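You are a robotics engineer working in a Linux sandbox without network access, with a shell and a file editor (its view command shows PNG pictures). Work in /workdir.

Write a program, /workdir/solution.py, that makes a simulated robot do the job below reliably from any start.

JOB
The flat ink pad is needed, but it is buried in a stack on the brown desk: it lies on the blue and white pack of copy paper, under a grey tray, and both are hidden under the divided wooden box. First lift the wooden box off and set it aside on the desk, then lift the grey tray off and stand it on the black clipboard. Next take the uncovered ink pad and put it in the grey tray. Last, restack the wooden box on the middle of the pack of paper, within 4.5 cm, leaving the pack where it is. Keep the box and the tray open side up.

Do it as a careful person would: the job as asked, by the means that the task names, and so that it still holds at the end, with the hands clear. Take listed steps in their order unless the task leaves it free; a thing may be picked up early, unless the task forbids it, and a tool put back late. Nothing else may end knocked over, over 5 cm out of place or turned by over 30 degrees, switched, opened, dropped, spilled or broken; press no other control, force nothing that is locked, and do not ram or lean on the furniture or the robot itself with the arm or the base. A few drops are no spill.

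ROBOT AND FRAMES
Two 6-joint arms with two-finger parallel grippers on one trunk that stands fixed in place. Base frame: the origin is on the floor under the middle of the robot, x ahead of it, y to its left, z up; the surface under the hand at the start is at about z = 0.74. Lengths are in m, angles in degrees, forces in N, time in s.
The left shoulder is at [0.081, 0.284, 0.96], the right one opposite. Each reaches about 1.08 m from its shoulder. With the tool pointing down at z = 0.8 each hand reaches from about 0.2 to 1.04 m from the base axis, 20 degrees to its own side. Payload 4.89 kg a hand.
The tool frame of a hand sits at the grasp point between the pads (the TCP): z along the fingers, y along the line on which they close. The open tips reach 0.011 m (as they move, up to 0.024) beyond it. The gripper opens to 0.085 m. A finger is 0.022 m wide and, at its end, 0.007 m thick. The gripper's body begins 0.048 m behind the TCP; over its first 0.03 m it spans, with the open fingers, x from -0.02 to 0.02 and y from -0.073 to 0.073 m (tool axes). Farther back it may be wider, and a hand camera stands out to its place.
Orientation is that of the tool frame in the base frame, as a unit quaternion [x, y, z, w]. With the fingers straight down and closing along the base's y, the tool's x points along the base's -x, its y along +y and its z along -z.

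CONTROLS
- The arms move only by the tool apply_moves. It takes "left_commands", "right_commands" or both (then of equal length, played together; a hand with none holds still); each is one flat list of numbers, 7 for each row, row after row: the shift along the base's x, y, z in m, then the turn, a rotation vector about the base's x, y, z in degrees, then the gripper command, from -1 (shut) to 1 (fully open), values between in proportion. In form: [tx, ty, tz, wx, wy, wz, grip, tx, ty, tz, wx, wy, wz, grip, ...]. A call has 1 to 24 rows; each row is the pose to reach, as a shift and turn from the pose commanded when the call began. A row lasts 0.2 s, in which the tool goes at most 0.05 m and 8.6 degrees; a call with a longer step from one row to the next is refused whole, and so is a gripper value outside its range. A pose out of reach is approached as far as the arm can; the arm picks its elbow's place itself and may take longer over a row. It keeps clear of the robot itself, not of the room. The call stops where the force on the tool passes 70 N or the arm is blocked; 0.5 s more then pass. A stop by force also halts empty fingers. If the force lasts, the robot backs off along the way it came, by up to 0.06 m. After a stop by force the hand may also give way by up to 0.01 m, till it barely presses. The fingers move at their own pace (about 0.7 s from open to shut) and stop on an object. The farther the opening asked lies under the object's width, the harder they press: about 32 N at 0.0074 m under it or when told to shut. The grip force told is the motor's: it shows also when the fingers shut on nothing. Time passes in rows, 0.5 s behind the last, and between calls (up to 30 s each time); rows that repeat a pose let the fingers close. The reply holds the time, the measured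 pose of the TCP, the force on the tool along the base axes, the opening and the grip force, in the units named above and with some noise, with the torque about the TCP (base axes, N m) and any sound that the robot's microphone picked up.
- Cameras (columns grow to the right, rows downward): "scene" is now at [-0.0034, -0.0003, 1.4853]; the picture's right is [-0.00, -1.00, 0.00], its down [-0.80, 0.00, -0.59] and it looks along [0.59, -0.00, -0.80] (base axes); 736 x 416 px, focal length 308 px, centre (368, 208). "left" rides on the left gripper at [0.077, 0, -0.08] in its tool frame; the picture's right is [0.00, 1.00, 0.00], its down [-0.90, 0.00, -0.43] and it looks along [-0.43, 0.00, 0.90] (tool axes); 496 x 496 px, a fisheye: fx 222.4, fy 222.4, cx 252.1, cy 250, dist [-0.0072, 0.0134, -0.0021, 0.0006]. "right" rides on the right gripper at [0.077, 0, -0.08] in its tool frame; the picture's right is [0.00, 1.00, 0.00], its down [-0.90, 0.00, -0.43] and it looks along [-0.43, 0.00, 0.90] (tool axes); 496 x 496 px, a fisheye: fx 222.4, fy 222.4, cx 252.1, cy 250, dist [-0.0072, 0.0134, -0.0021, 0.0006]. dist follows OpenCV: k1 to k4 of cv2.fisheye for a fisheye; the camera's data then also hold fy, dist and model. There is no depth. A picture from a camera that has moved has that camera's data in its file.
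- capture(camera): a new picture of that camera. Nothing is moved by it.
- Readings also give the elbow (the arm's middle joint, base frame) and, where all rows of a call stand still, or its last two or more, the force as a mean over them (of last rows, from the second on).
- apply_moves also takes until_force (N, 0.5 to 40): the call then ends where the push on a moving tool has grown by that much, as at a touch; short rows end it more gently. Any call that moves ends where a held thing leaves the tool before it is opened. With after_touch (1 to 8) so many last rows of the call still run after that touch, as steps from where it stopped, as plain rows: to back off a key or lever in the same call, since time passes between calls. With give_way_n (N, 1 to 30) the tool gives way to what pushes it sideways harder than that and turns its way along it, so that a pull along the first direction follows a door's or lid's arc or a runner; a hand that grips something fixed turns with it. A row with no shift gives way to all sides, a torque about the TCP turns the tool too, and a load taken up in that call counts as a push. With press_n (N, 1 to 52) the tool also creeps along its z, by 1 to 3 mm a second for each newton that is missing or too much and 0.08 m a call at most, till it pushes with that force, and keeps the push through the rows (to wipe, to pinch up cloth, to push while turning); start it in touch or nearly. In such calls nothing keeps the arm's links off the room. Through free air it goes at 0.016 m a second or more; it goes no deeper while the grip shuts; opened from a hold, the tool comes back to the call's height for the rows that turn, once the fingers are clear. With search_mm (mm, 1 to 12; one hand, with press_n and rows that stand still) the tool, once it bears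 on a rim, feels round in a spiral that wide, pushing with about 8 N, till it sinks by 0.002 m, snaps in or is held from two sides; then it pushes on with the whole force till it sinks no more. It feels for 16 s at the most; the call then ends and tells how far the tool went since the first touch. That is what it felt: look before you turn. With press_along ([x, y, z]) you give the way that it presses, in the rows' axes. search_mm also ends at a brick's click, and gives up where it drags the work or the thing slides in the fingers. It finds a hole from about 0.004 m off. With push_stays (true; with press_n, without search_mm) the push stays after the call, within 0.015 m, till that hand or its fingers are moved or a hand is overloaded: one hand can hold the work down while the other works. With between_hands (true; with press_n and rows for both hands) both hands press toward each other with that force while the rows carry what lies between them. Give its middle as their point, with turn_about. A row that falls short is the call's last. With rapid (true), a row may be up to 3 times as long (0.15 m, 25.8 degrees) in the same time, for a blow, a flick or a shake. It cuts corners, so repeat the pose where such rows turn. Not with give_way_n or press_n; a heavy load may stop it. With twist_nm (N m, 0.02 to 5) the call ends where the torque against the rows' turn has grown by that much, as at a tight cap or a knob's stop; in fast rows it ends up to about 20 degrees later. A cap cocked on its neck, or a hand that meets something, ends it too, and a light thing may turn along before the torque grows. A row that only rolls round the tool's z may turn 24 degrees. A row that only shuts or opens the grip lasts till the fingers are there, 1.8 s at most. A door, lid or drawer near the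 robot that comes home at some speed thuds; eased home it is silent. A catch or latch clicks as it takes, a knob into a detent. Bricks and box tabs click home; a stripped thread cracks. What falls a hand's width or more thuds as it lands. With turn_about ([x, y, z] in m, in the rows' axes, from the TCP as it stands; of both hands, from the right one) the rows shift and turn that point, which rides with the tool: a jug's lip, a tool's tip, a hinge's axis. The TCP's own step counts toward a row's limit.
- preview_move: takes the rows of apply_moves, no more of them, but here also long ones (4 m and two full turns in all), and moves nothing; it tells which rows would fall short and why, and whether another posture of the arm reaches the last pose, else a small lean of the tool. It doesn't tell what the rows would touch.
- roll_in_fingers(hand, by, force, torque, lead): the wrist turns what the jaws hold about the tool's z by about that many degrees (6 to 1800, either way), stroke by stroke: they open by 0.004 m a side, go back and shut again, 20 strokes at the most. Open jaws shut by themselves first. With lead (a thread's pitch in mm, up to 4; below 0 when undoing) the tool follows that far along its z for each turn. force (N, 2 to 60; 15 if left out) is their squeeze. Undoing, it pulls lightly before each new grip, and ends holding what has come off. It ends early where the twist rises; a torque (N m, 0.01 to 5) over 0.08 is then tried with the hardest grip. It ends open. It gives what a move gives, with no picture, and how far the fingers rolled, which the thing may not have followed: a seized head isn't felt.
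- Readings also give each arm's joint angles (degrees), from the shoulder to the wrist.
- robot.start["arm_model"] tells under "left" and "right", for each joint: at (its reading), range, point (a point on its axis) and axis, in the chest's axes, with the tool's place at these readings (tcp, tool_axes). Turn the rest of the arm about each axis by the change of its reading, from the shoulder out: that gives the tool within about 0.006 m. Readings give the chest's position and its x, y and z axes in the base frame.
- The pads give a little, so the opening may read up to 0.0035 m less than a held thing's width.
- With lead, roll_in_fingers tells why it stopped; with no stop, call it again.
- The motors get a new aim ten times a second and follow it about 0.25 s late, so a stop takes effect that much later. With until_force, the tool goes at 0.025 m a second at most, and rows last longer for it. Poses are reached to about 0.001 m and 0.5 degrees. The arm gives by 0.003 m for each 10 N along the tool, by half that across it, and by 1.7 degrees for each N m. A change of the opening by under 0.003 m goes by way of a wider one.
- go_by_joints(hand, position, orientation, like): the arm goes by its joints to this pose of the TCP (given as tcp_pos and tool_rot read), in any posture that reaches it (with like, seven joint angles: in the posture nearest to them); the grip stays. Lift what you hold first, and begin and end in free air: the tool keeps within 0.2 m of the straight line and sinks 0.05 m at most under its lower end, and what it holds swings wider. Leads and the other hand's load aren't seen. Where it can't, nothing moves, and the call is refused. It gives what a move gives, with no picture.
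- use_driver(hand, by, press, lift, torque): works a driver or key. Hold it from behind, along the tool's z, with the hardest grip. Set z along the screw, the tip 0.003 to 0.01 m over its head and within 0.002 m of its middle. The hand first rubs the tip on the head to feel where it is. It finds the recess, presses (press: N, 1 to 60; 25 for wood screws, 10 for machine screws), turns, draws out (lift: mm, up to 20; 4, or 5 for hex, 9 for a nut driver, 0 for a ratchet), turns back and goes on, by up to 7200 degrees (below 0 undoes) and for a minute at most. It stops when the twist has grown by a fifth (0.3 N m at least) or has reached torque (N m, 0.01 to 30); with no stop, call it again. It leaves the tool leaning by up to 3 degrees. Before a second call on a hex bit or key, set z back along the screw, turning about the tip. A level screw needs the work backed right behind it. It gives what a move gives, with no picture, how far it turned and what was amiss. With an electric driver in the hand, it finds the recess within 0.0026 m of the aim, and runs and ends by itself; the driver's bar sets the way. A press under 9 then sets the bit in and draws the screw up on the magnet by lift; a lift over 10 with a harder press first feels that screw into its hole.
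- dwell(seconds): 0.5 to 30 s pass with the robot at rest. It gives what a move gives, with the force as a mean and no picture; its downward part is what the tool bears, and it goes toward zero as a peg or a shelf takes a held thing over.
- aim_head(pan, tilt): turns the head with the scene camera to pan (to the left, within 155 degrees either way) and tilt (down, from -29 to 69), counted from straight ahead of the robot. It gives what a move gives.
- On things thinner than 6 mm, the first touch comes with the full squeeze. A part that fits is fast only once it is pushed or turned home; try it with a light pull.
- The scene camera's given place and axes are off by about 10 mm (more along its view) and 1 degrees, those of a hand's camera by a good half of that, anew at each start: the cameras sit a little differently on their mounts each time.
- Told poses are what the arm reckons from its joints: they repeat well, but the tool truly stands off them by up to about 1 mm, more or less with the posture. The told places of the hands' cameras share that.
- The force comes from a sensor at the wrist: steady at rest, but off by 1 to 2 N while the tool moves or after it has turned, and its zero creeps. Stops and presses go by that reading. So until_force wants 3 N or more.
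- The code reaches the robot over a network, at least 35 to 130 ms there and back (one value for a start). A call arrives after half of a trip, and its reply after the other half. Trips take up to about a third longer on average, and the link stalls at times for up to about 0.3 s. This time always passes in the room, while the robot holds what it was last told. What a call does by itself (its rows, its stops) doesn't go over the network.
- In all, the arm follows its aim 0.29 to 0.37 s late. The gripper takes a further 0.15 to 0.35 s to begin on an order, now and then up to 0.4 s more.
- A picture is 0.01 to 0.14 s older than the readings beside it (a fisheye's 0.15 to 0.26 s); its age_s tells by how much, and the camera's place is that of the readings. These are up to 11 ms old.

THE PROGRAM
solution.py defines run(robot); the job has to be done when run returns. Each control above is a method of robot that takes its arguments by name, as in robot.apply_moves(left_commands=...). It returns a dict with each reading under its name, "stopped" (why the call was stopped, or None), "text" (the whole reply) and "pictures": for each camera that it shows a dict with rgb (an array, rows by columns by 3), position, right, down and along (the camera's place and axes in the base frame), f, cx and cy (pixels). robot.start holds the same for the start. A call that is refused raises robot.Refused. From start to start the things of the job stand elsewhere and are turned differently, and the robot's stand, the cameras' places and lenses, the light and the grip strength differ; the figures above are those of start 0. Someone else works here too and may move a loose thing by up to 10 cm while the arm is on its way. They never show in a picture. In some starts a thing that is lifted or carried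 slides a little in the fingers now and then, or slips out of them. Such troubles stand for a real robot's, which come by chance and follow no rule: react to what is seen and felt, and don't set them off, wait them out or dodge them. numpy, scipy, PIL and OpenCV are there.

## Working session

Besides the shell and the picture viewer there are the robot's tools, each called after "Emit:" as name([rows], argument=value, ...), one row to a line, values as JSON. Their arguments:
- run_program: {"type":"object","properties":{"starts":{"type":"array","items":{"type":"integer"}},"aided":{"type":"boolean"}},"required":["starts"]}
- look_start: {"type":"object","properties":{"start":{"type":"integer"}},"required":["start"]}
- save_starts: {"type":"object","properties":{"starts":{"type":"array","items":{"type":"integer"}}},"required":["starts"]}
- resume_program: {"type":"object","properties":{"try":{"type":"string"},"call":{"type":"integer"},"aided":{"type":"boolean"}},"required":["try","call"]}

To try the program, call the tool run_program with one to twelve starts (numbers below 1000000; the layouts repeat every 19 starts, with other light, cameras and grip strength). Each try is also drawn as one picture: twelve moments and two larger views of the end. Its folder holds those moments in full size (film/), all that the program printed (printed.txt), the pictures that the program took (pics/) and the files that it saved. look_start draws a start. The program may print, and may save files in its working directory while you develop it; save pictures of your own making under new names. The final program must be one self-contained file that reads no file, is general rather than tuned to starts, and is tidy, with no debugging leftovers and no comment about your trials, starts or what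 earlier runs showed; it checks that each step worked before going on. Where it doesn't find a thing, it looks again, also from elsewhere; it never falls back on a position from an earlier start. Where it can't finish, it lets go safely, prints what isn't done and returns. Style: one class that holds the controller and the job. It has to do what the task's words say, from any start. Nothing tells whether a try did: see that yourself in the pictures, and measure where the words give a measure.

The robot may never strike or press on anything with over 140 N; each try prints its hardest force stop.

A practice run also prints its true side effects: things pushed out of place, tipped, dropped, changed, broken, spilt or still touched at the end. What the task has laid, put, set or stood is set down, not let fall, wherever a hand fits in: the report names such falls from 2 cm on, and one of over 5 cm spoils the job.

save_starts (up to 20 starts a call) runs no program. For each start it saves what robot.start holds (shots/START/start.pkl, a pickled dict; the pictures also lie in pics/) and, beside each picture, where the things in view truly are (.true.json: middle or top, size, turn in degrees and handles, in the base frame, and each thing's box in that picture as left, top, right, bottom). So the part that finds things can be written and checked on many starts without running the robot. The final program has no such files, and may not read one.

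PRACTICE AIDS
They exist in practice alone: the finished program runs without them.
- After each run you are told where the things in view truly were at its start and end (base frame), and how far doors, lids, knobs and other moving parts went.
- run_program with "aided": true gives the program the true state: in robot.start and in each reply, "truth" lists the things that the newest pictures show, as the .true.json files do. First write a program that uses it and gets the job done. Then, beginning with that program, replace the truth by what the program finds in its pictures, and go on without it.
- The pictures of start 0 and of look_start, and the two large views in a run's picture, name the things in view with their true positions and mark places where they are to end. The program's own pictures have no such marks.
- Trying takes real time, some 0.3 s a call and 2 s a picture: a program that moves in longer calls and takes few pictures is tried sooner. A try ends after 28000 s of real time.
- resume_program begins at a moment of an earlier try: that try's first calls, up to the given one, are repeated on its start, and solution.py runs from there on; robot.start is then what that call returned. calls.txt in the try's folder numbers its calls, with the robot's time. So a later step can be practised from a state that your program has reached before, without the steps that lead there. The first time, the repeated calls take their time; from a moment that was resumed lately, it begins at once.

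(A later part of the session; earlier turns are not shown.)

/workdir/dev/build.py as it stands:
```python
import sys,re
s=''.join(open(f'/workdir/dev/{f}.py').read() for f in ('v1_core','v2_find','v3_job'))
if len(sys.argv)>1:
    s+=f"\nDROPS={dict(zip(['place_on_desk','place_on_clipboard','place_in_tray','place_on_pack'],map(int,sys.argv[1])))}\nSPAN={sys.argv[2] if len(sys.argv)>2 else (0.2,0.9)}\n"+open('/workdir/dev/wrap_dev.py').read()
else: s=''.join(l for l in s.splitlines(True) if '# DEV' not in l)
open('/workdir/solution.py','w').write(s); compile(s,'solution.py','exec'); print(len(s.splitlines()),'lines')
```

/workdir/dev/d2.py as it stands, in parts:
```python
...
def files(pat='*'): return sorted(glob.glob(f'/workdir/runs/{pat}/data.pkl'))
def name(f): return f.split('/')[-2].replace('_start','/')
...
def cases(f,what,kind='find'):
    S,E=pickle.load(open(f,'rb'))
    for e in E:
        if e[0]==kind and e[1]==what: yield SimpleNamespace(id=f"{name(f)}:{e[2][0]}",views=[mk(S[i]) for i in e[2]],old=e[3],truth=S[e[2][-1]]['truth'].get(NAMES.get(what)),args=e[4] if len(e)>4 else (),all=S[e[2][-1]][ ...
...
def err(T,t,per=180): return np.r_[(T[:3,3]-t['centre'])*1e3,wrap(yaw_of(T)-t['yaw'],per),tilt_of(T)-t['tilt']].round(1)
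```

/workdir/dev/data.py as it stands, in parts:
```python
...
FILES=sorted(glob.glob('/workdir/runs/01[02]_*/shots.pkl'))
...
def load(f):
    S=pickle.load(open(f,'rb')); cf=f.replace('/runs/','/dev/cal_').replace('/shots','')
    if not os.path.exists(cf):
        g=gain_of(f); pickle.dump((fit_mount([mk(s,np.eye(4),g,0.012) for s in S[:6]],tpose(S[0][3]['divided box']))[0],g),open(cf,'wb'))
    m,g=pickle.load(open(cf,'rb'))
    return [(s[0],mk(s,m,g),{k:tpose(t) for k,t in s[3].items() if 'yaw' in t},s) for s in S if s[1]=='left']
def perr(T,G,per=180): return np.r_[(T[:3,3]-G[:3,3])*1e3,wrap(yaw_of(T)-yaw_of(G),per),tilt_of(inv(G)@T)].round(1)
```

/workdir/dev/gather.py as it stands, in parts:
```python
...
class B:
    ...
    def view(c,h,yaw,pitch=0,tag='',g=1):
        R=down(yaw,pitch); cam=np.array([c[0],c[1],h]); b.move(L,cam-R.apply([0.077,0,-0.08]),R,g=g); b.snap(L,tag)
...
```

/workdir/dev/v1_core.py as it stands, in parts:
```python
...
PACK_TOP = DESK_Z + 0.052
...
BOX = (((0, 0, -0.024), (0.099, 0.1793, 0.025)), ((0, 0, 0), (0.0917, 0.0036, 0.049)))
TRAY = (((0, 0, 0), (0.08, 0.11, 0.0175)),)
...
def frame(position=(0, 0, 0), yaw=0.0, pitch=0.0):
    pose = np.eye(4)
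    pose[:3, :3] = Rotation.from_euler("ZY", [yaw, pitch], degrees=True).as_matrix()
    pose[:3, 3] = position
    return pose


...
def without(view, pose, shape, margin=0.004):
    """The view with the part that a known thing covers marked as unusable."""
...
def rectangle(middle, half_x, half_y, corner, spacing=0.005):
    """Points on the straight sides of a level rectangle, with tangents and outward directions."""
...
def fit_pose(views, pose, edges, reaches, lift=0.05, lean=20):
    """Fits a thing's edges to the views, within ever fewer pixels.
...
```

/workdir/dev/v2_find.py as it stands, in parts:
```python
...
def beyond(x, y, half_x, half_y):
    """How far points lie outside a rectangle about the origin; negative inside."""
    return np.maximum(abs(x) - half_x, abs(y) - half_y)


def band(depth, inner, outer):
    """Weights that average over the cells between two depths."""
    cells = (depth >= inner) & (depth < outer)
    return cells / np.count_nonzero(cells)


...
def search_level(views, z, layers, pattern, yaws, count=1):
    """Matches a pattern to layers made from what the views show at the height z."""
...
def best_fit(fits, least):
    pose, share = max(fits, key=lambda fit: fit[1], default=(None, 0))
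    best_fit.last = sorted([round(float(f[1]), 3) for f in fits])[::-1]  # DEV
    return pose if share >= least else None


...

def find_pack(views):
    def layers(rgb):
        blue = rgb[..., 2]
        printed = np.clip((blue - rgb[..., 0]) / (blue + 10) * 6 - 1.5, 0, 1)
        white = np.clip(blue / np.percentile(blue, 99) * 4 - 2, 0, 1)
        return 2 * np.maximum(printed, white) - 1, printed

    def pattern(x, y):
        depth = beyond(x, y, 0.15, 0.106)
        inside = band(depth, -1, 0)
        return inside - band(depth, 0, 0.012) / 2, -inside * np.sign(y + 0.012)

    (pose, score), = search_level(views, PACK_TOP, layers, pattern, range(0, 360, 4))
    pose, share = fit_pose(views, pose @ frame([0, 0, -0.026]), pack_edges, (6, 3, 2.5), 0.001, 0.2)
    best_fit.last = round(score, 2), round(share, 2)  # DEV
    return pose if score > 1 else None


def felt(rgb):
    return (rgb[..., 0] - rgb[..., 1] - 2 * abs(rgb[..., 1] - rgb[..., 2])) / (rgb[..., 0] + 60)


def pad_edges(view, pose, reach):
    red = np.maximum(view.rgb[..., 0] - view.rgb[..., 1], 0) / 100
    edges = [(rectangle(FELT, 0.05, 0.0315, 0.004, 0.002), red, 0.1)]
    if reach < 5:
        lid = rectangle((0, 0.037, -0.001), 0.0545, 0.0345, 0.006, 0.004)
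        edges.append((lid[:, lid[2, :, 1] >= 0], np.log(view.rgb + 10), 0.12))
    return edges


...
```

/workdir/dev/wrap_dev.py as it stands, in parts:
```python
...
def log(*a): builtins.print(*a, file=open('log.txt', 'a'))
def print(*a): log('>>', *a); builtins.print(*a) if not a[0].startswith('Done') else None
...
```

View /workdir/v/t.png

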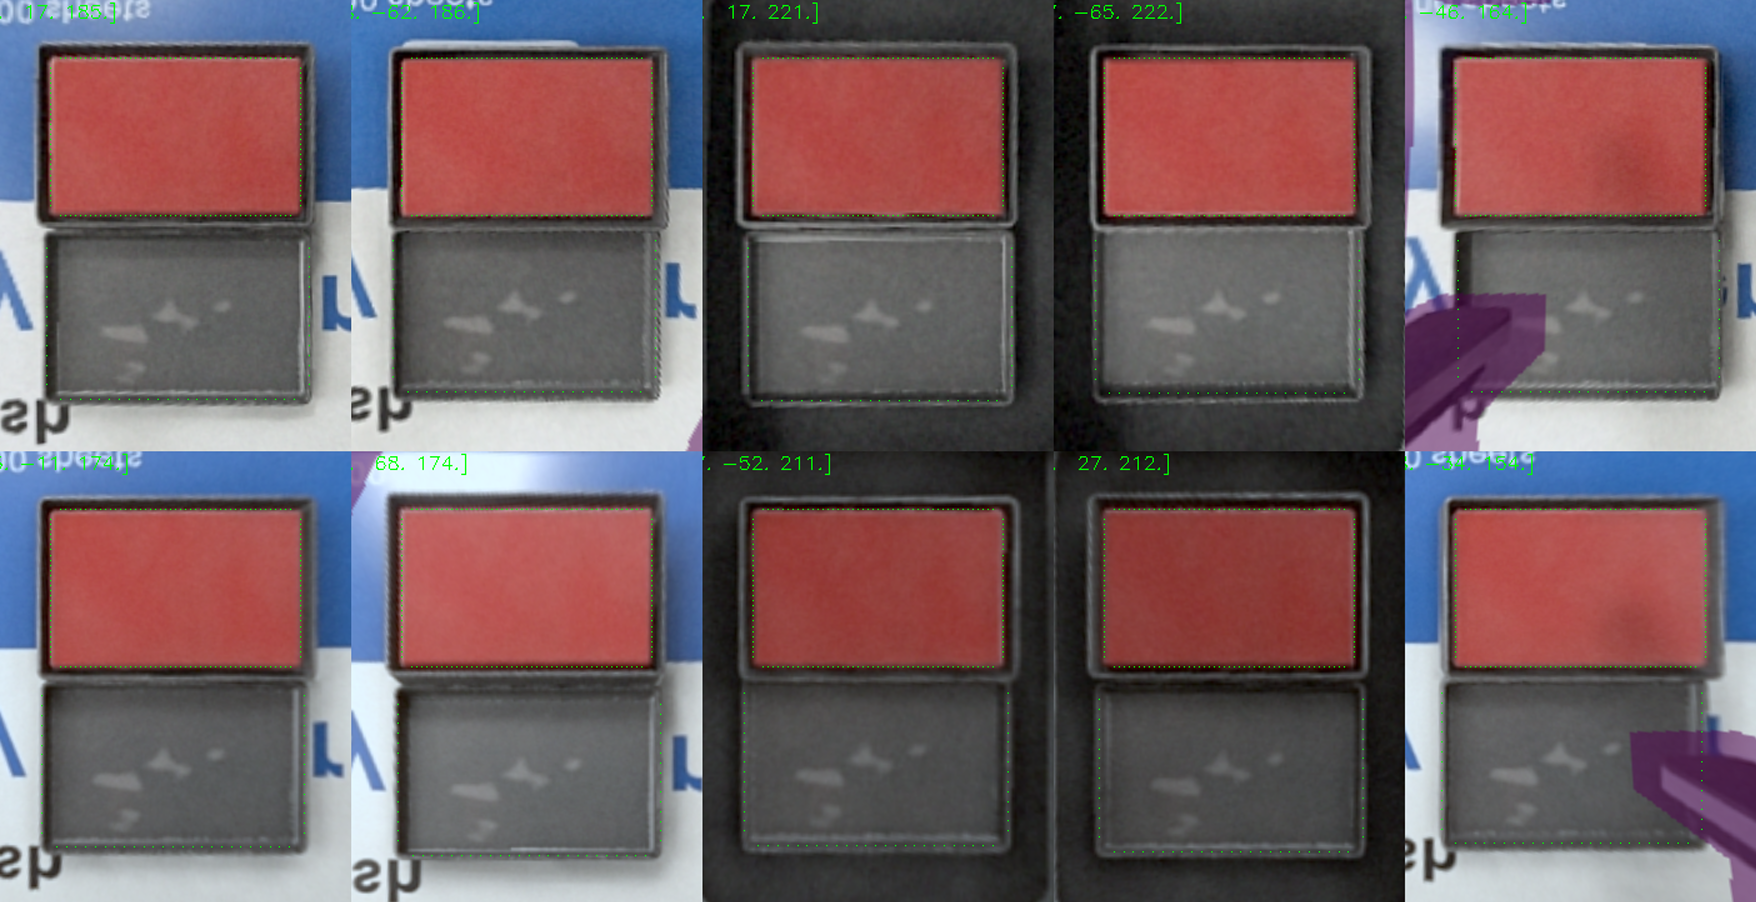

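```bash
cd /workdir/dev && export OMP_NUM_THREADS=1 && cat > t1.py <<'E'
from d2 import *
C=[c for f in files('016*') for c in cases(f,'ink pad')]
def ed(y,z,hx,hy,sign):
    def e(view,pose,reach):
        r=pad_edges(view,pose,10)
        if y:
            lid=rectangle((0,y,z),hx,hy,0.006,0.004); r.append((lid[:,lid[2,:,1]>=0],np.log(view.rgb+10),0.12))
        return r
    return e
for a in [(0,0,0,0,0),(0.037,-0.001,0.0545,0.0345,0),(0.0375,0.001,0.055,0.035,0),(0.0375,0.001,0.0545,0.0345,0),(0.0375,0.002,0.055,0.035,0)]:
    R=[]
    for c in C:
        G=frame(c.truth['centre'],c.truth['yaw']); T,sh=fit_pose(c.views,G,ed(*a),(10,5,3,2.5)); D=inv(G)@T
        R.append(np.r_[D[:3,3]*1e3,Rotation.from_matrix(D[:3,:3]).as_rotvec(degrees=True),sh])
    print(a,np.mean(R,0).round(2),np.std(R,0).round(2))
E
python3 t1.py
```

```text
(0, 0, 0, 0, 0) [-0.58 -0.92 -0.83  1.32 -0.1  -0.38  1.  ] [1.15 0.98 0.58 0.56 0.24 0.2  0.  ]
(0.037, -0.001, 0.0545, 0.0345, 0) [-0.47 -0.84  0.51  2.81 -0.09 -0.49  0.98] [1.14 0.99 0.82 0.85 0.24 0.1  0.02]
(0.0375, 0.001, 0.055, 0.035, 0) [-0.49 -0.89 -0.91  1.13 -0.08 -0.49  0.99] [1.13 0.97 0.72 0.85 0.29 0.1  0.01]
(0.0375, 0.001, 0.0545, 0.0345, 0) [-0.47 -0.89 -0.49  1.63 -0.09 -0.5   0.99] [1.13 0.98 0.8  0.92 0.27 0.08 0.01]
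(0.0375, 0.002, 0.055, 0.035, 0) [-0.49 -0.9  -1.28  0.66 -0.07 -0.48  0.99] [1.13 0.95 0.71 0.86 0.29 0.1  0.01]
```

```bash
cd /workdir/dev && sed -i 's/rectangle((0, 0.037, -0.001), 0.0545, 0.0345, 0.006, 0.004)/rectangle((0, 0.0375, 0.002), 0.055, 0.035, 0.006, 0.004)/' v2_find.py && python3 build.py 1111 "(0.3,0.85)"
```

```text
930 lines
```

Emit:
run_program(starts=[1,3,6,9,13,16], aided=true)

```text
start 1: the program ran to its end; ended at 498 s after 297 calls; force stops 0; side effects: none; picture: runs/017_start1/film.png
truly, at the start (base frame, m): divided box middle [0.555, 0.137, 0.892], turned 0.0 degrees; brown desk middle [0.52, -0.415, 0.37], turned -90.0 degrees; ball tray middle [0.55, 0.132, 0.825], turned 0.0 degrees; clipboard middle [0.402, 0.369, 0.746], turned -165.0 degrees; ream of paper middle [0.5, 0.13, 0.766], turned 0.0 degrees; computer mouse middle [0.479, -0.278, 0.758], turned -78.0 degrees; computer power button middle [0.427, -0.385, 0.817], slid to -0.0 (shut 0.0, open 0.003); clipboard clip middle [0.305, 0.342, 0.751], turned to -0.0 degrees (shut 0.0, open 30.0)
truly, at the end (base frame, m): divided box middle [0.474, -0.149, 0.82], turned 88.0 degrees; brown desk middle [0.52, -0.415, 0.37], turned -90.0 degrees; ball tray middle [0.517, -0.025, 0.794], turned -2.0 degrees; clipboard middle [0.402, 0.369, 0.746], turned -165.0 degrees; ink pad middle [0.552, 0.138, 0.8], turned -2.0 degrees; ream of paper middle [0.5, 0.13, 0.766], turned 0.0 degrees; computer screen middle [0.442, -0.57, 0.964], turned to -0.2 degrees (shut 0.0, open 12.0); computer power button middle [0.427, -0.385, 0.817], slid to -0.0 (shut 0.0, open 0.003); computer mouse middle [0.479, -0.278, 0.758], turned -78.0 degrees
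truly, parts that move: computer power button slides from 0 (shut) to 3 (open) mm: -0 at the start, -0 to -0 on the way, -0 at the end; clipboard clip turns from 0 (shut) to 30 (open) degrees: -0 at the start, -0 to -0 on the way, -0 at the end; computer screen turns from 0 (shut) to 12 (open) degrees: -0.2 at the start, -0.2 to -0.2 on the way, -0.2 at the end
The box slipped out of the fingers.
The place for the box is blocked; taking it back.
The place for the box is blocked; taking it back.
The place for the box is blocked; taking it back.
The place for the box is blocked; taking it back.
The place for the box is blocked; taking it back.
The place for the box is blocked; taking it back.
The place for the box is blocked; taking it back.
Stopped: the box could not be brought to its place. Not done: set the wooden box aside on the desk; stand the grey tray on the clipboard; put the ink pad in the tray; restack the box on the pack of paper.

start 3: the program ran to its end; ended at 489 s after 339 calls; force stops 0; side effects: none; picture: runs/017_start3/film.png
truly, at the start (base frame, m): divided box middle [0.605, 0.087, 0.892], turned 0.0 degrees; brown desk middle [0.57, -0.465, 0.37], turned -90.0 degrees; ball tray middle [0.6, 0.082, 0.825], turned 0.0 degrees; clipboard middle [0.615, 0.353, 0.746], turned -28.0 degrees; ream of paper middle [0.55, 0.08, 0.766], turned 0.0 degrees; clipboard clip middle [0.704, 0.305, 0.751], turned to -0.0 degrees (shut 0.0, open 30.0); computer mouse middle [0.529, -0.328, 0.758], turned -78.0 degrees; computer screen middle [0.492, -0.62, 0.964], turned to -0.2 degrees (shut 0.0, open 12.0); mouse cord middle [0.408, -0.46, 0.751]
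truly, at the end (base frame, m): divided box middle [0.55, 0.08, 0.841], turned 90.0 degrees; brown desk middle [0.57, -0.465, 0.37], turned -90.0 degrees; ball tray middle [0.582, 0.372, 0.761], turned 61.0 degrees; clipboard middle [0.615, 0.353, 0.746], turned -28.0 degrees; ink pad middle [0.583, 0.373, 0.757], turned 62.0 degrees; ream of paper middle [0.55, 0.08, 0.766], turned 0.0 degrees; computer screen middle [0.492, -0.62, 0.964], turned to -0.2 degrees (shut 0.0, open 12.0)
truly, parts that move: clipboard clip turns from 0 (shut) to 30 (open) degrees: -0 at the start, -0 to -0 on the way, -0 at the end; computer screen turns from 0 (shut) to 12 (open) degrees: -0.2 at the start, -0.2 to -0.2 on the way, -0.2 at the end; computer power button slides from 0 (shut) to 3 (open) mm: -0 at the start, -0 to -0 on the way, -0 at the end
The box slipped out of the fingers.
The tray slipped out of the fingers.
The ink pad slipped out of the fingers.
The box slipped out of the fingers.
The job is done.

start 6: the program ran to its end; ended at 514 s after 289 calls; force stops 0; side effects: none; picture: runs/017_start6/film.png
truly, at the start (base frame, m): divided box middle [0.595, 0.313, 0.892], turned -180.0 degrees; brown desk middle [0.63, 0.865, 0.37], turned 90.0 degrees; clipboard middle [0.679, 0.02, 0.746], turned -173.0 degrees; ream of paper middle [0.65, 0.32, 0.766], turned 180.0 degrees; clipboard clip middle [0.579, 0.008, 0.751], turned to -0.0 degrees (shut 0.0, open 30.0); computer mouse middle [0.671, 0.728, 0.758], turned 102.0 degrees
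truly, at the end (base frame, m): divided box middle [0.583, 0.617, 0.829], turned -139.0 degrees; brown desk middle [0.63, 0.865, 0.37], turned 90.0 degrees; ball tray middle [0.621, 0.472, 0.794], turned 180.0 degrees; clipboard middle [0.679, 0.02, 0.746], turned -173.0 degrees; ink pad middle [0.601, 0.31, 0.8], turned -180.0 degrees; ream of paper middle [0.65, 0.32, 0.766], turned 180.0 degrees; clipboard clip middle [0.579, 0.008, 0.751], turned to -0.0 degrees (shut 0.0, open 30.0)
truly, parts that move: clipboard clip turns from 0 (shut) to 30 (open) degrees: -0 at the start, -0 to -0 on the way, -0 at the end; computer screen turns from 0 (shut) to 12 (open) degrees: -0.2 at the start, -0.2 to -0.2 on the way, -0.2 at the end; computer power button slides from 0 (shut) to 3 (open) mm: -0 at the start, -0 to -0 on the way, -0 at the end
The box slipped out of the fingers.
The place for the box is blocked; taking it back.
The place for the box is blocked; taking it back.
The place for the box is blocked; taking it back.
The place for the box is blocked; taking it back.
The place for the box is blocked; taking it back.
The place for the box is blocked; taking it back.
The place for the box is blocked; taking it back.
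Stopped: the box could not be brought to its place. Not done: set the wooden box aside on the desk; stand the grey tray on the clipboard; put the ink pad in the tray; restack the box on the pack of paper.

start 9: the program ran to its end; ended at 509 s after 337 calls; force stops 0; side effects: ball tray was dropped, not set down; ball tray was let fall 9 cm into its place; picture: runs/017_start9/film.png
truly, at the start (base frame, m): divided box middle [0.555, 0.137, 0.892], turned 0.0 degrees; brown desk middle [0.52, -0.415, 0.37], turned -90.0 degrees; ball tray middle [0.55, 0.132, 0.825], turned 0.0 degrees; clipboard middle [0.629, 0.396, 0.746], turned 162.0 degrees; ream of paper middle [0.5, 0.13, 0.766], turned 0.0 degrees; clipboard clip middle [0.532, 0.427, 0.751], turned to -0.0 degrees (shut 0.0, open 30.0); computer mouse middle [0.479, -0.278, 0.758], turned -78.0 degrees; computer power button middle [0.427, -0.385, 0.817], slid to -0.0 (shut 0.0, open 0.003)
truly, at the end (base frame, m): divided box middle [0.501, 0.13, 0.841], turned 90.0 degrees; brown desk middle [0.52, -0.415, 0.37], turned -90.0 degrees; ball tray middle [0.662, 0.385, 0.761], turned -108.0 degrees; clipboard middle [0.629, 0.396, 0.746], turned 162.0 degrees; ink pad middle [0.662, 0.385, 0.757], turned 72.0 degrees; ream of paper middle [0.5, 0.13, 0.766], turned 0.0 degrees; computer screen middle [0.442, -0.57, 0.964], turned to -0.2 degrees (shut 0.0, open 12.0); clipboard clip middle [0.532, 0.427, 0.751], turned to -0.0 degrees (shut 0.0, open 30.0)
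truly, parts that move: clipboard clip turns from 0 (shut) to 30 (open) degrees: -0 at the start, -0 to -0 on the way, -0 at the end; computer power button slides from 0 (shut) to 3 (open) mm: -0 at the start, -0 to -0 on the way, -0 at the end; computer screen turns from 0 (shut) to 12 (open) degrees: -0.2 at the start, -0.2 to -0.2 on the way, -0.2 at the end
The box slipped out of the fingers.
The tray slipped out of the fingers.
The ink pad slipped out of the fingers.
The box slipped out of the fingers.
The job is done.

start 13: the program ran to its end; ended at 463 s after 305 calls; force stops 0; side effects: ball tray was dropped, not set down; cube box was dropped, not set down; divided box was let fall 10 cm into its place; ball tray was let fall 10 cm into its place; picture: runs/017_start13/film.png
truly, at the start (base frame, m): divided box middle [0.555, 0.087, 0.892], turned 0.0 degrees; brown desk middle [0.52, -0.465, 0.37], turned -90.0 degrees; ball tray middle [0.55, 0.082, 0.825], turned 0.0 degrees; clipboard middle [0.436, 0.307, 0.746], turned 170.0 degrees; ream of paper middle [0.5, 0.08, 0.766], turned 0.0 degrees; computer mouse middle [0.479, -0.328, 0.758], turned -78.0 degrees; computer power button middle [0.427, -0.435, 0.817], slid to -0.0 (shut 0.0, open 0.003); clipboard clip middle [0.336, 0.324, 0.751], turned to -0.0 degrees (shut 0.0, open 30.0); mouse cord middle [0.358, -0.46, 0.751]; computer screen middle [0.442, -0.62, 0.964], turned to -0.2 degrees (shut 0.0, open 12.0)
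truly, at the end (base frame, m): divided box middle [0.525, -0.173, 0.789], turned 90.0 degrees; brown desk middle [0.52, -0.465, 0.37], turned -90.0 degrees; ball tray middle [0.477, 0.288, 0.763], turned -83.0 degrees; clipboard middle [0.435, 0.307, 0.746], turned 170.0 degrees; ink pad middle [0.552, 0.083, 0.8], turned -1.0 degrees; ream of paper middle [0.5, 0.08, 0.766], turned 0.0 degrees; computer screen middle [0.442, -0.62, 0.964], turned to -0.2 degrees (shut 0.0, open 12.0); clipboard clip middle [0.336, 0.324, 0.751], turned to -0.0 degrees (shut 0.0, open 30.0)
truly, parts that move: computer power button slides from 0 (shut) to 3 (open) mm: -0 at the start, -0 to -0 on the way, -0 at the end; clipboard clip turns from 0 (shut) to 30 (open) degrees: -0 at the start, -0 to -0 on the way, -0 at the end; computer screen turns from 0 (shut) to 12 (open) degrees: -0.2 at the start, -0.2 to -0.2 on the way, -0.2 at the end
The box slipped out of the fingers.
The tray slipped out of the fingers.
Stopped: the tray could not be brought to its place. Not done: stand the grey tray on the clipboard; put the ink pad in the tray; restack the box on the pack of paper.

start 16: the program ran to its end; ended at 523 s after 346 calls; force stops 0; side effects: none; picture: runs/017_start16/film.png
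truly, at the start (base frame, m): divided box middle [0.555, 0.137, 0.892], turned 0.0 degrees; brown desk middle [0.52, -0.415, 0.37], turned -90.0 degrees; ball tray middle [0.55, 0.132, 0.825], turned 0.0 degrees; clipboard middle [0.42, 0.369, 0.746], turned -165.0 degrees; ream of paper middle [0.5, 0.13, 0.766], turned 0.0 degrees; computer mouse middle [0.479, -0.278, 0.758], turned -78.0 degrees; computer power button middle [0.427, -0.385, 0.817], slid to -0.0 (shut 0.0, open 0.003); clipboard clip middle [0.322, 0.342, 0.751], turned to -0.0 degrees (shut 0.0, open 30.0)
truly, at the end (base frame, m): divided box middle [0.499, 0.13, 0.841], turned 90.0 degrees; brown desk middle [0.52, -0.415, 0.37], turned -90.0 degrees; ball tray middle [0.454, 0.378, 0.761], turned -75.0 degrees; clipboard middle [0.42, 0.369, 0.746], turned -165.0 degrees; ink pad middle [0.454, 0.377, 0.757], turned -75.0 degrees; ream of paper middle [0.5, 0.13, 0.766], turned 0.0 degrees; computer screen middle [0.442, -0.57, 0.964], turned to -0.2 degrees (shut 0.0, open 12.0); clipboard clip middle [0.322, 0.342, 0.751], turned to -0.0 degrees (shut 0.0, open 30.0)
truly, parts that move: computer power button slides from 0 (shut) to 3 (open) mm: -0 at the start, -0 to -0 on the way, -0 at the end; clipboard clip turns from 0 (shut) to 30 (open) degrees: -0 at the start, -0 to -0 on the way, -0 at the end; computer screen turns from 0 (shut) to 12 (open) degrees: -0.2 at the start, -0.2 to -0.2 on the way, -0.2 at the end
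The box slipped out of the fingers.
The tray slipped out of the fingers.
The ink pad slipped out of the fingers.
The box slipped out of the fingers.
The job is done.
```

```bash
cd /workdir; for s in 3 9 13 16; do echo == $s; grep -v '^    ' runs/017_start$s/log.txt | awk '/slipped/{n=4} n>0{ if ($0 !~ /carried|unmoved/) {print; n--}}' | cut -c1-150; done; echo; grep -v '^    ' runs/017_start13/log.txt | tail -22 | cut -c1-150; tail -30 runs/017_start13/log.txt | cut -c1-170
```

```text
== 3
>> The box slipped out of the fingers.
  find box [15, 16] [ 0.5187 -0.1602  0.813 ] yaw 78.5 tilt 16.7 [0.965 0.965 0.965 0.965] err [ 2.7 -2.2 -1. ] -0.5 truetilt 15 0.9s
  find box [17, 18] [ 0.5174 -0.1562  0.813 ] yaw 78.7 tilt 14.6 [0.968 0.968 0.968 0.968] err [ 1.4  1.8 -1. ] -0.3 truetilt 15 1.0s
  find desk [19, 20] None [0.025 0.    0.    0.   ]  2.6s
>> The tray slipped out of the fingers.
  find tray [31, 32] [0.6001 0.2443 0.7946] yaw 26.6 tilt 18.5 [0.912 0.912 0.905 0.512] err [ 3.1  1.3 -0.4] 1.6 truetilt 15 2.8s
  find tray [33, 34] [0.6003 0.2437 0.7942] yaw 26.6 tilt 16.7 [0.897 0.897 0.483 0.391] err [ 3.3  0.7 -0.8] 1.6 truetilt 15 3.3s
  find clipboard [35, 36] [0.6142 0.3546 0.7426] yaw -28.9 tilt 0.2 [0.862 0.859 0.859 0.488] err [-0.8  1.6 -3.4] -0.9 truetilt 0 2.7s
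>> The ink pad slipped out of the fingers.
  find ink pad [47, 48] [0.5902 0.2007 0.8001] yaw 23.9 tilt 0.9 [0.91  0.907 0.473 0.473] err [ 0.2 -0.3  0.1] -0.1 truetilt 0 0.5s
  find tray [49, 50] [0.5827 0.3743 0.7602] yaw 61.2 tilt 2.5 [0.832 0.54  0.328 0.309] err [ 0.7  2.3 -0.8] 0.2 truetilt 0 3.3s
  carry ink pad [0.5827 0.3743 0.7557] yaw 61.2 tilt 0.0
>> The box slipped out of the fingers.
  find box [61, 62] [0.5581 0.0105 0.8409] yaw 88.7 tilt 1.7 [0.997 0.997 0.997 0.997] err [ 2.1 -0.5 -0.1] -0.3 truetilt 0 0.8s
  find pack [63, 64] None [0.4  0.67] TRUE [0.55, 0.08, 0.766] 0.0 0 1.6s
  carry box [0.5503 0.0799 0.8424] yaw 89.9 tilt 0.1
== 9
>> The box slipped out of the fingers.
  find box [15, 16] [ 0.5157 -0.0877  0.8185] yaw 77.4 tilt 10.3 [1. 1. 1. 1.] err [0.7 0.3 0.5] 0.4 truetilt 12 1.1s
  find box [17, 18] [ 0.5155 -0.0877  0.8177] yaw 77.4 tilt 11.1 [1. 1. 1. 1.] err [ 0.5  0.3 -0.3] 0.4 truetilt 12 0.8s
  find desk [19, 20] None [0.025 0.    0.    0.   ]  1.9s
>> The tray slipped out of the fingers.
  find tray [31, 32] [0.6443 0.3531 0.7637] yaw 88.3 tilt 4.5 [0.968 0.959 0.441 0.172] err [ 2.3  0.1 -0.3] 0.3 truetilt 1 2.9s
  find tray [33, 34] [0.6434 0.3529 0.7641] yaw 88.1 tilt 2.9 [0.929 0.516 0.475 0.423] err [ 1.4 -0.1  0.1] 0.1 truetilt 1 3.0s
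  find clipboard [35, 36] [0.6288 0.3953 0.7424] yaw 162.3 tilt 0.1 [0.848 0.848 0.821 0.693] err [-0.2 -0.7 -3.6] 0.3 truetilt 0 3.3s
>> The ink pad slipped out of the fingers.
  find ink pad [47, 48] [0.6051 0.2687 0.7926] yaw 32.3 tilt 7.9 [0.956 0.954 0.652 0.651] err [ 0.1 -1.3 -3.4] 0.3 truetilt 8 0.7s
  find tray [49, 50] [0.6628 0.3848 0.7612] yaw 71.8 tilt 1.1 [0.858 0.538 0.199 0.173] err [ 0.8 -0.2  0.2] -0.2 truetilt 0 2.7s
  carry ink pad [0.6628 0.3848 0.7567] yaw 71.8 tilt 0.0
>> The box slipped out of the fingers.
  find box [61, 62] [0.5116 0.0585 0.8418] yaw 88.9 tilt 0.6 [1. 1. 1. 1.] err [ 0.6 -0.5  0.8] -0.1 truetilt 0 1.1s
  find pack [63, 64] None [0.5  0.48] TRUE [0.5, 0.13, 0.766] 0.0 0 1.6s
  carry box [0.5006 0.1297 0.8421] yaw 89.9 tilt 0.1
== 13
>> The box slipped out of the fingers.
  find box [15, 16] [ 0.5201 -0.133   0.8194] yaw 77.6 tilt 9.9 [1. 1. 1. 1.] err [0.1 1.  1.4] 0.6 truetilt 13 1.1s
  find box [17, 18] [ 0.5196 -0.1334  0.8184] yaw 77.7 tilt 11.2 [1. 1. 1. 1.] err [-0.4  0.6  0.4] 0.7 truetilt 13 1.0s
  find desk [19, 20] None [0.025 0.    0.    0.   ]  3.0s
>> The tray slipped out of the fingers.
  find tray [31, 32] [0.4792 0.2888 0.7632] yaw 97.6 tilt 5.2 [0.931 0.502 0.472 0.422] err [2.2 0.8 0.2] 0.6 truetilt 1 2.7s
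  find tray [33, 34] [0.4788 0.2884 0.7634] yaw 97.5 tilt 3.8 [0.955 0.49  0.449 0.444] err [1.8 0.4 0.4] 0.5 truetilt 1 2.9s
  find clipboard [35, 36] [0.4352 0.3063 0.7427] yaw 169.9 tilt 0.0 [0.816 0.814 0.498 0.45 ] err [ 0.2 -0.7 -3.3] -0.1 truetilt 0 3.2s
== 16
>> The box slipped out of the fingers.
  find box [15, 16] [ 0.4674 -0.0821  0.8182] yaw 80.5 tilt 18.8 [0.998 0.998 0.998 0.998] err [-0.6 -2.1  1.2] -0.5 truetilt 18 1.1s
  find box [17, 18] [ 0.4671 -0.0798  0.8174] yaw 80.7 tilt 17.1 [1. 1. 1. 1.] err [-0.9  0.2  0.4] -0.3 truetilt 18 1.2s
  find desk [19, 20] None [0.025 0.    0.    0.   ]  2.9s
>> The tray slipped out of the fingers.
  find tray [31, 32] [0.5184 0.2816 0.7977] yaw 139.0 tilt 17.4 [0.926 0.919 0.506 0.43 ] err [ 1.4  1.6 -0.3] -3.0 truetilt 16 3.1s
  find tray [33, 34] [0.5183 0.2812 0.7965] yaw 139.3 tilt 16.6 [0.904 0.904 0.904 0.88 ] err [ 1.3  1.2 -1.5] -2.7 truetilt 16 2.4s
  find clipboard [35, 36] [0.4202 0.3691 0.7431] yaw -165.1 tilt 0.1 [0.798 0.798 0.438 0.373] err [ 0.2  0.1 -2.9] -0.1 truetilt 0 2.7s
>> The ink pad slipped out of the fingers.
  find ink pad [49, 50] [0.5141 0.2363 0.8   ] yaw -31.8 tilt 1.7 [0.978 0.978 0.5   0.498] err [-1.9  0.3  0. ] 0.2 truetilt 0 0.5s
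  find tray [51, 52] [0.4536 0.3781 0.7619] yaw 105.0 tilt 0.7 [0.944 0.527 0.436 0.41 ] err [0.6 0.1 0.9] -0.0 truetilt 0 2.2s
  carry ink pad [0.4536 0.3781 0.7574] yaw -75.0 tilt 0.0
>> The box slipped out of the fingers.
  find box [63, 64] [0.5033 0.0874 0.8422] yaw 88.6 tilt 0.4 [1. 1. 1. 1.] err [0.3 0.4 1.2] -0.4 truetilt 0 1.1s
  find pack [65, 66] None [0.58 0.45] TRUE [0.5, 0.13, 0.766] 0.0 0 1.5s
  carry box [0.4991 0.1304 0.842 ] yaw 90.0 tilt 0.0

  unmoved tray True
  find tray [38, 39] [0.4776 0.2878 0.7644] yaw 97.5 tilt 1.7 [0.94  0.509 0.506 0.496] err [ 0.6 -0.2  1.4] 0.5 truetilt 1 2.6s
  find clipboard [40, 41] [0.4348 0.3069 0.7426] yaw 170.2 tilt 0.1 [0.804 0.804 0.502 0.478] err [-0.2 -0.1 -3.4] 0.2 truetilt 0 3.3s
  unmoved tray True
  find tray [43, 44] [0.4769 0.2877 0.7638] yaw 97.3 tilt 2.2 [0.957 0.459 0.419 0.321] err [-0.1 -0.3  0.8] 0.3 truetilt 1 3.0s
  find clipboard [45, 46] [0.4342 0.3071 0.7428] yaw 170.3 tilt 0.0 [0.797 0.797 0.769 0.554] err [-0.8  0.1 -3.2] 0.3 truetilt 0 3.2s
  unmoved tray True
  find tray [48, 49] [0.4769 0.2878 0.764 ] yaw 97.3 tilt 2.1 [0.972 0.505 0.465 0.291] err [-0.1 -0.2  1. ] 0.3 truetilt 1 3.2s
  find clipboard [50, 51] [0.4343 0.3071 0.7427] yaw 170.2 tilt 0.1 [0.806 0.806 0.801 0.575] err [-0.7  0.1 -3.3] 0.2 truetilt 0 3.6s
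  unmoved tray True
  find tray [53, 54] [0.4783 0.2881 0.7638] yaw 97.4 tilt 2.1 [0.981 0.547 0.523 0.491] err [1.3 0.1 0.8] 0.4 truetilt 1 3.0s
  find clipboard [55, 56] [0.4349 0.3068 0.743 ] yaw 170.2 tilt 0.1 [0.808 0.808 0.788 0.481] err [-0.1 -0.2 -3. ] 0.2 truetilt 0 3.3s
  unmoved tray True
  find tray [58, 59] [0.4766 0.2877 0.7639] yaw 97.3 tilt 1.9 [0.972 0.491 0.338 0.294] err [-0.4 -0.3  0.9] 0.3 truetilt 1 2.7s
  find clipboard [60, 61] [0.4342 0.3071 0.7431] yaw 170.1 tilt 0.1 [0.798 0.798 0.794 0.557] err [-0.8  0.1 -2.9] 0.1 truetilt 0 3.0s
  unmoved tray True
  find tray [63, 64] [0.4769 0.2877 0.7637] yaw 97.3 tilt 2.1 [0.974 0.502 0.287 0.274] err [-0.1 -0.3  0.7] 0.3 truetilt 1 2.4s
  find clipboard [65, 66] [0.4344 0.3072 0.7425] yaw 170.3 tilt 0.0 [0.81  0.81  0.805 0.592] err [-0.6  0.2 -3.5] 0.3 truetilt 0 2.6s
  unmoved tray True
  find tray [68, 69] [0.4767 0.2877 0.7639] yaw 97.3 tilt 1.9 [0.957 0.508 0.458 0.355] err [-0.3 -0.3  0.9] 0.3 truetilt 1 3.2s
  find clipboard [70, 71] [0.4345 0.3072 0.7429] yaw 170.3 tilt 0.1 [0.808 0.808 0.795 0.593] err [-0.5  0.2 -3.1] 0.3 truetilt 0 2.9s
>> Stopped: the tray could not be brought to its place. Not done: stand the grey tray on the clipboard; put the ink pad in the tray; restack the box o
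    l t403.8 n10 [0.4889, 0.208, 0.9424] F[-0.5, -0.4, -0.6] w0.034 0.0 
    l t405.3 n4 [0.4891, 0.2081, 0.8478] F[0.1, -0.8, -0.1] w0.0336 0.0 
  unmoved tray True
    l t409.2 n18 [0.4883, 0.2087, 0.8152] F[0.7, 0.1, 0.3] w0.034 0.1 stopped in row 11 (left hand): the force on the tool changed by as much as was asked; the 
    l t410.1 n1 [0.4881, 0.2088, 0.8195] F[0.0, -0.2, -1.0] w0.034 0.2 
    l t411.7 n4 [0.4902, 0.2078, 0.8893] F[0.0, -0.2, -1.3] w0.034 0.1 
    l t412.6 n1 [0.4901, 0.208, 0.9035] F[0.4, 0.4, -1.0] w0.034 0.1 
    l t415.8 n12 [0.51, 0.3439, 0.9044] F[1.9, -0.3, 0.2] w0.0853 0.1 
    l t418.2 n3 [0.4231, 0.3841, 0.9039] F[2.9, 0.0, -0.3] w0.0853 0.1 
  find tray [63, 64] [0.4769 0.2877 0.7637] yaw 97.3 tilt 2.1 [0.974 0.502 0.287 0.274] err [-0.1 -0.3  0.7] 0.3 truetilt 1 2.4s
    l t422.7 n1 [0.423, 0.3839, 0.9435] F[2.0, 0.2, -0.2] w0.0853 0.1 
    l t424.1 n3 [0.3839, 0.3689, 0.9431] F[2.4, 0.3, -0.3] w0.0853 0.0 
    l t426.6 n3 [0.3136, 0.4313, 0.9431] F[1.8, 0.3, 0.3] w0.0853 0.1 
  find clipboard [65, 66] [0.4344 0.3072 0.7425] yaw 170.3 tilt 0.0 [0.81  0.81  0.805 0.592] err [-0.6  0.2 -3.5] 0.3 truetilt 0 2.6s
    l t433.1 n10 [0.4902, 0.2077, 0.943] F[-0.2, 0.4, -0.3] w0.0336 0.1 
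    l t434.7 n4 [0.4896, 0.2089, 0.847] F[0.0, 0.0, 0.0] w0.0336 0.1 
  unmoved tray True
    l t438.7 n18 [0.4893, 0.2089, 0.8152] F[-0.4, 0.6, 0.3] w0.0336 0.0 stopped in row 11 (left hand): the force on the tool changed by as much as was asked; the 
    l t439.6 n1 [0.4891, 0.209, 0.8192] F[0.0, 0.1, -0.9] w0.0336 0.0 
    l t441.3 n4 [0.4913, 0.2078, 0.8891] F[0.3, 0.3, -1.1] w0.0336 0.1 
    l t442.2 n1 [0.4912, 0.2078, 0.9033] F[0.0, -0.6, -1.0] w0.0336 0.1 
    l t445.6 n12 [0.5098, 0.3446, 0.9038] F[1.9, 0.3, -0.2] w0.0848 0.1 
    l t448.0 n3 [0.4246, 0.3833, 0.9038] F[2.3, 0.3, 0.4] w0.0848 0.1 
  find tray [68, 69] [0.4767 0.2877 0.7639] yaw 97.3 tilt 1.9 [0.957 0.508 0.458 0.355] err [-0.3 -0.3  0.9] 0.3 truetilt 1 3.2s
    l t453.5 n1 [0.4242, 0.3838, 0.9423] F[2.3, 0.1, -0.8] w0.0853 0.1 
    l t454.9 n3 [0.3842, 0.3691, 0.943] F[1.9, 0.3, -0.1] w0.0848 0.0 
    l t457.4 n3 [0.3143, 0.4309, 0.9428] F[1.7, -0.6, 0.1] w0.0848 0.1 
  find clipboard [70, 71] [0.4345 0.3072 0.7429] yaw 170.3 tilt 0.1 [0.808 0.808 0.795 0.593] err [-0.5  0.2 -3.1] 0.3 truetilt 0 2.9s
>> Stopped: the tray could not be brought to its place. Not done: stand the grey tray on the clipboard; put the ink pad in the tray; restack the box on the pack of paper.
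    l t463.4 n6 [0.3136, 0.4307, 1.1704] F[1.5, 0.0, -0.4] w0.0853 0.0 
```

```bash
cd /workdir/dev && export OMP_NUM_THREADS=1 && python3 - <<'E'
s=open('v2_find.py').read()
a=s.index('def find_pack'); b=s.index('def felt')
s=s[:a]+'''def find_pack(views):
    """The pack of paper, with y towards its white half."""
    def layers(rgb):
        blue = rgb[..., 2]
        printed = np.clip((blue - rgb[..., 0]) / (blue + 10) * 6 - 1, 0, 1)
        white = np.clip(blue / np.percentile(blue, 99.5) * 4 - 1.8, 0, 1) * (1 - printed)
        return 2 * (printed + white) - 1, white - printed

    def pattern(x, y):
        depth = beyond(x, y, 0.15, 0.106)
        inside = band(depth, -1, 0)
        return inside - band(depth, 0, 0.012) / 4, inside * np.sign(y + 0.012)

    (guess, score), = search_level(views, PACK_TOP, layers, pattern, range(0, 360, 4))
    pose, share = fit_pose(views, guess @ frame((0, 0, -0.026)), pack_edges, (10, 5, 2.5, 2.5), 0.001, 0.2)
    best_fit.last = round(score, 2), round(share, 2); find_pack.pose = pose  # DEV
    return pose if score > 0.5 and share > 0.5 else None


'''+s[b:]
open('v2_find.py','w').write(s)
E
cat > t1.py <<'E'
from data import *
from multiprocessing import Pool
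cv2.setNumThreads(1)
def one(f):
    D=load(f); out=[]
    for d in [D[4],[d for d in D if d[0]=='tray'][0],[d for d in D if d[0]=='pad'][0],[d for d in D if d[0]=='ream'][0],[d for d in D if d[0]=='end'][0]]:
        t=d[2]; v=without(d[1],t['divided box'],BOX)
        if 'ball tray' in t and d[0]!='cal': v=without(v,t['ball tray'],TRAY)
        find_pack([v]); T=find_pack.pose
        out.append(f"{abs(perr(T,t['ream of paper'],360)).max()} {np.array(best_fit.last)[:3].round(2)}")
    return name(f)+' '+' | '.join(out)
with Pool(2) as p: print('\n'.join(p.map(one,FILES)))
E
python3 t1.py
cat > t2.py <<'E'
from d2 import *
for f in files('01[67]*'):
    for c in cases(f,'pack'):
        find_pack(c.views); print(c.id,err(find_pack.pose,c.truth,360),np.array(best_fit.last))
E
python3 t2.py
```

```text
11 18.4 [0.29 0.3 ] | 2.6 [0.67 0.67] | 1.4 [1.14 1.  ] | 1.7 [1.82 1.  ] | 451.2 [0.82 0.53]
12 512.1 [0.33 0.26] | 3.4 [0.67 0.67] | 3.7 [1.1 1. ] | 4.2 [1.79 1.  ] | 320.7 [0.3  0.14]
17 424.2 [0.31 0.33] | 2.0 [0.62 0.65] | 0.5 [1.   0.98] | 2.3 [1.68 1.  ] | 449.1 [0.72 0.56]
2 431.2 [0.29 0.33] | 1.1 [0.66 0.67] | 1.5 [1.11 1.  ] | 1.5 [1.77 1.  ] | 336.5 [0.2  0.05]
5 327.1 [0.32 0.34] | 2.2 [0.64 0.67] | 2.9 [1.11 1.  ] | 2.9 [1.81 1.  ] | 74.7 [0.12 0.01]
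7 2.7 [0.39 0.3 ] | 1.5 [0.62 0.65] | 1.5 [1.13 1.  ] | 1.5 [1.82 1.  ] | 393.5 [0.58 0.33]
19 423.9 [0.27 0.28] | 1.0 [0.65 0.66] | 2.3 [1.11 1.  ] | 3.1 [1.83 1.  ] | 358.5 [0.29 0.05]
22 19.3 [0.25 0.29] | 1.1 [0.65 0.67] | 0.8 [1.12 1.  ] | 1.2 [1.82 1.  ] | 502.7 [0.43 0.51]
23 19.9 [0.25 0.3 ] | 1.0 [0.63 0.67] | 0.5 [1.11 1.  ] | 1.3 [1.8 1. ] | 447.6 [0.75 0.54]
24 331.3 [0.42 0.38] | 1.6 [0.62 0.66] | 1.1 [1.13 1.  ] | 1.5 [1.83 1.  ] | 357.4 [0.26 0.09]
26 313.7 [0.26 0.3 ] | 1.6 [0.64 0.67] | 1.0 [1.16 1.  ] | 1.1 [1.86 1.  ] | 359.8 [0.19 0.05]
27 425.0 [0.26 0.37] | 0.4 [0.62 0.67] | 0.5 [1.09 1.  ] | 0.7 [1.84 1.  ] | 333.9 [0.27 0.11]
28 414.8 [0.37 0.36] | 0.7 [0.59 0.65] | 0.9 [1.16 1.  ] | 0.8 [1.83 1.  ] | 449.3 [0.64 0.54]
29 25.3 [0.27 0.5 ] | 1.2 [0.64 0.67] | 0.9 [1.13 1.  ] | 1.2 [1.79 1.  ] | 498.6 [0.45 0.54]
32 1.6 [0.27 0.47] | 1.2 [0.64 0.67] | 1.0 [1.08 1.  ] | 1.1 [1.75 1.  ] | 451.4 [0.43 0.52]
34 433.6 [0.33 0.37] | 1.2 [0.63 0.65] | 1.2 [1.14 1.  ] | 1.1 [1.79 1.  ] | 346.2 [0.22 0.15]
37 1.2 [0.27 0.48] | 0.3 [0.63 0.67] | 0.4 [1.16 1.  ] | 0.7 [1.82 1.  ] | 499.0 [0.55 0.57]
63 318.0 [0.42 0.28] | 1.6 [0.64 0.66] | 2.4 [1.15 1.  ] | 2.7 [1.83 1.  ] | 357.8 [0.28 0.  ]
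016/12:39 [-0.1  0.4  2.2 -0.1  0.1] [1.88 1.  ]
016/12:44 [-449.    37.4    0.3  -90.     0. ] [0.74 0.48]
016/27:39 [-0.8 -0.3  1.3 -0.1  0.1] [1.85 1.  ]
016/27:44 [-448.8   29.3    0.3  -90.     0. ] [0.76 0.45]
016/5:39 [0.6 1.7 1.5 0.  0.1] [1.88 1.  ]
016/5:44 [ 93.5 362.5  -0.  -63.3   0. ] [0.33 0.07]
017/16:60 [-0.9  0.4  0.9 -0.   0. ] [1.87 1.  ]
017/16:65 [-449.5   74.5    0.4  -90.     0. ] [0.85 0.49]
017/16:70 [-449.3   74.     0.5  -90.     0. ] [0.85 0.49]
017/3:58 [ 0.4 -0.   1.4 -0.1  0.1] [1.88 1.  ]
017/3:63 [0.6 0.3 0.6 0.1 0. ] [0.52 0.67]
017/3:68 [-498.6   32.     0.2  -90.2    0. ] [0.54 0.42]
017/9:58 [ 0.6 -0.2  1.1 -0.1  0.1] [1.84 1.  ]
017/9:63 [-448.2    9.6    0.5  -90.1    0. ] [0.77 0.48]
017/9:68 [-448.1   29.8    0.4  -90.     0. ] [0.84 0.46]
```

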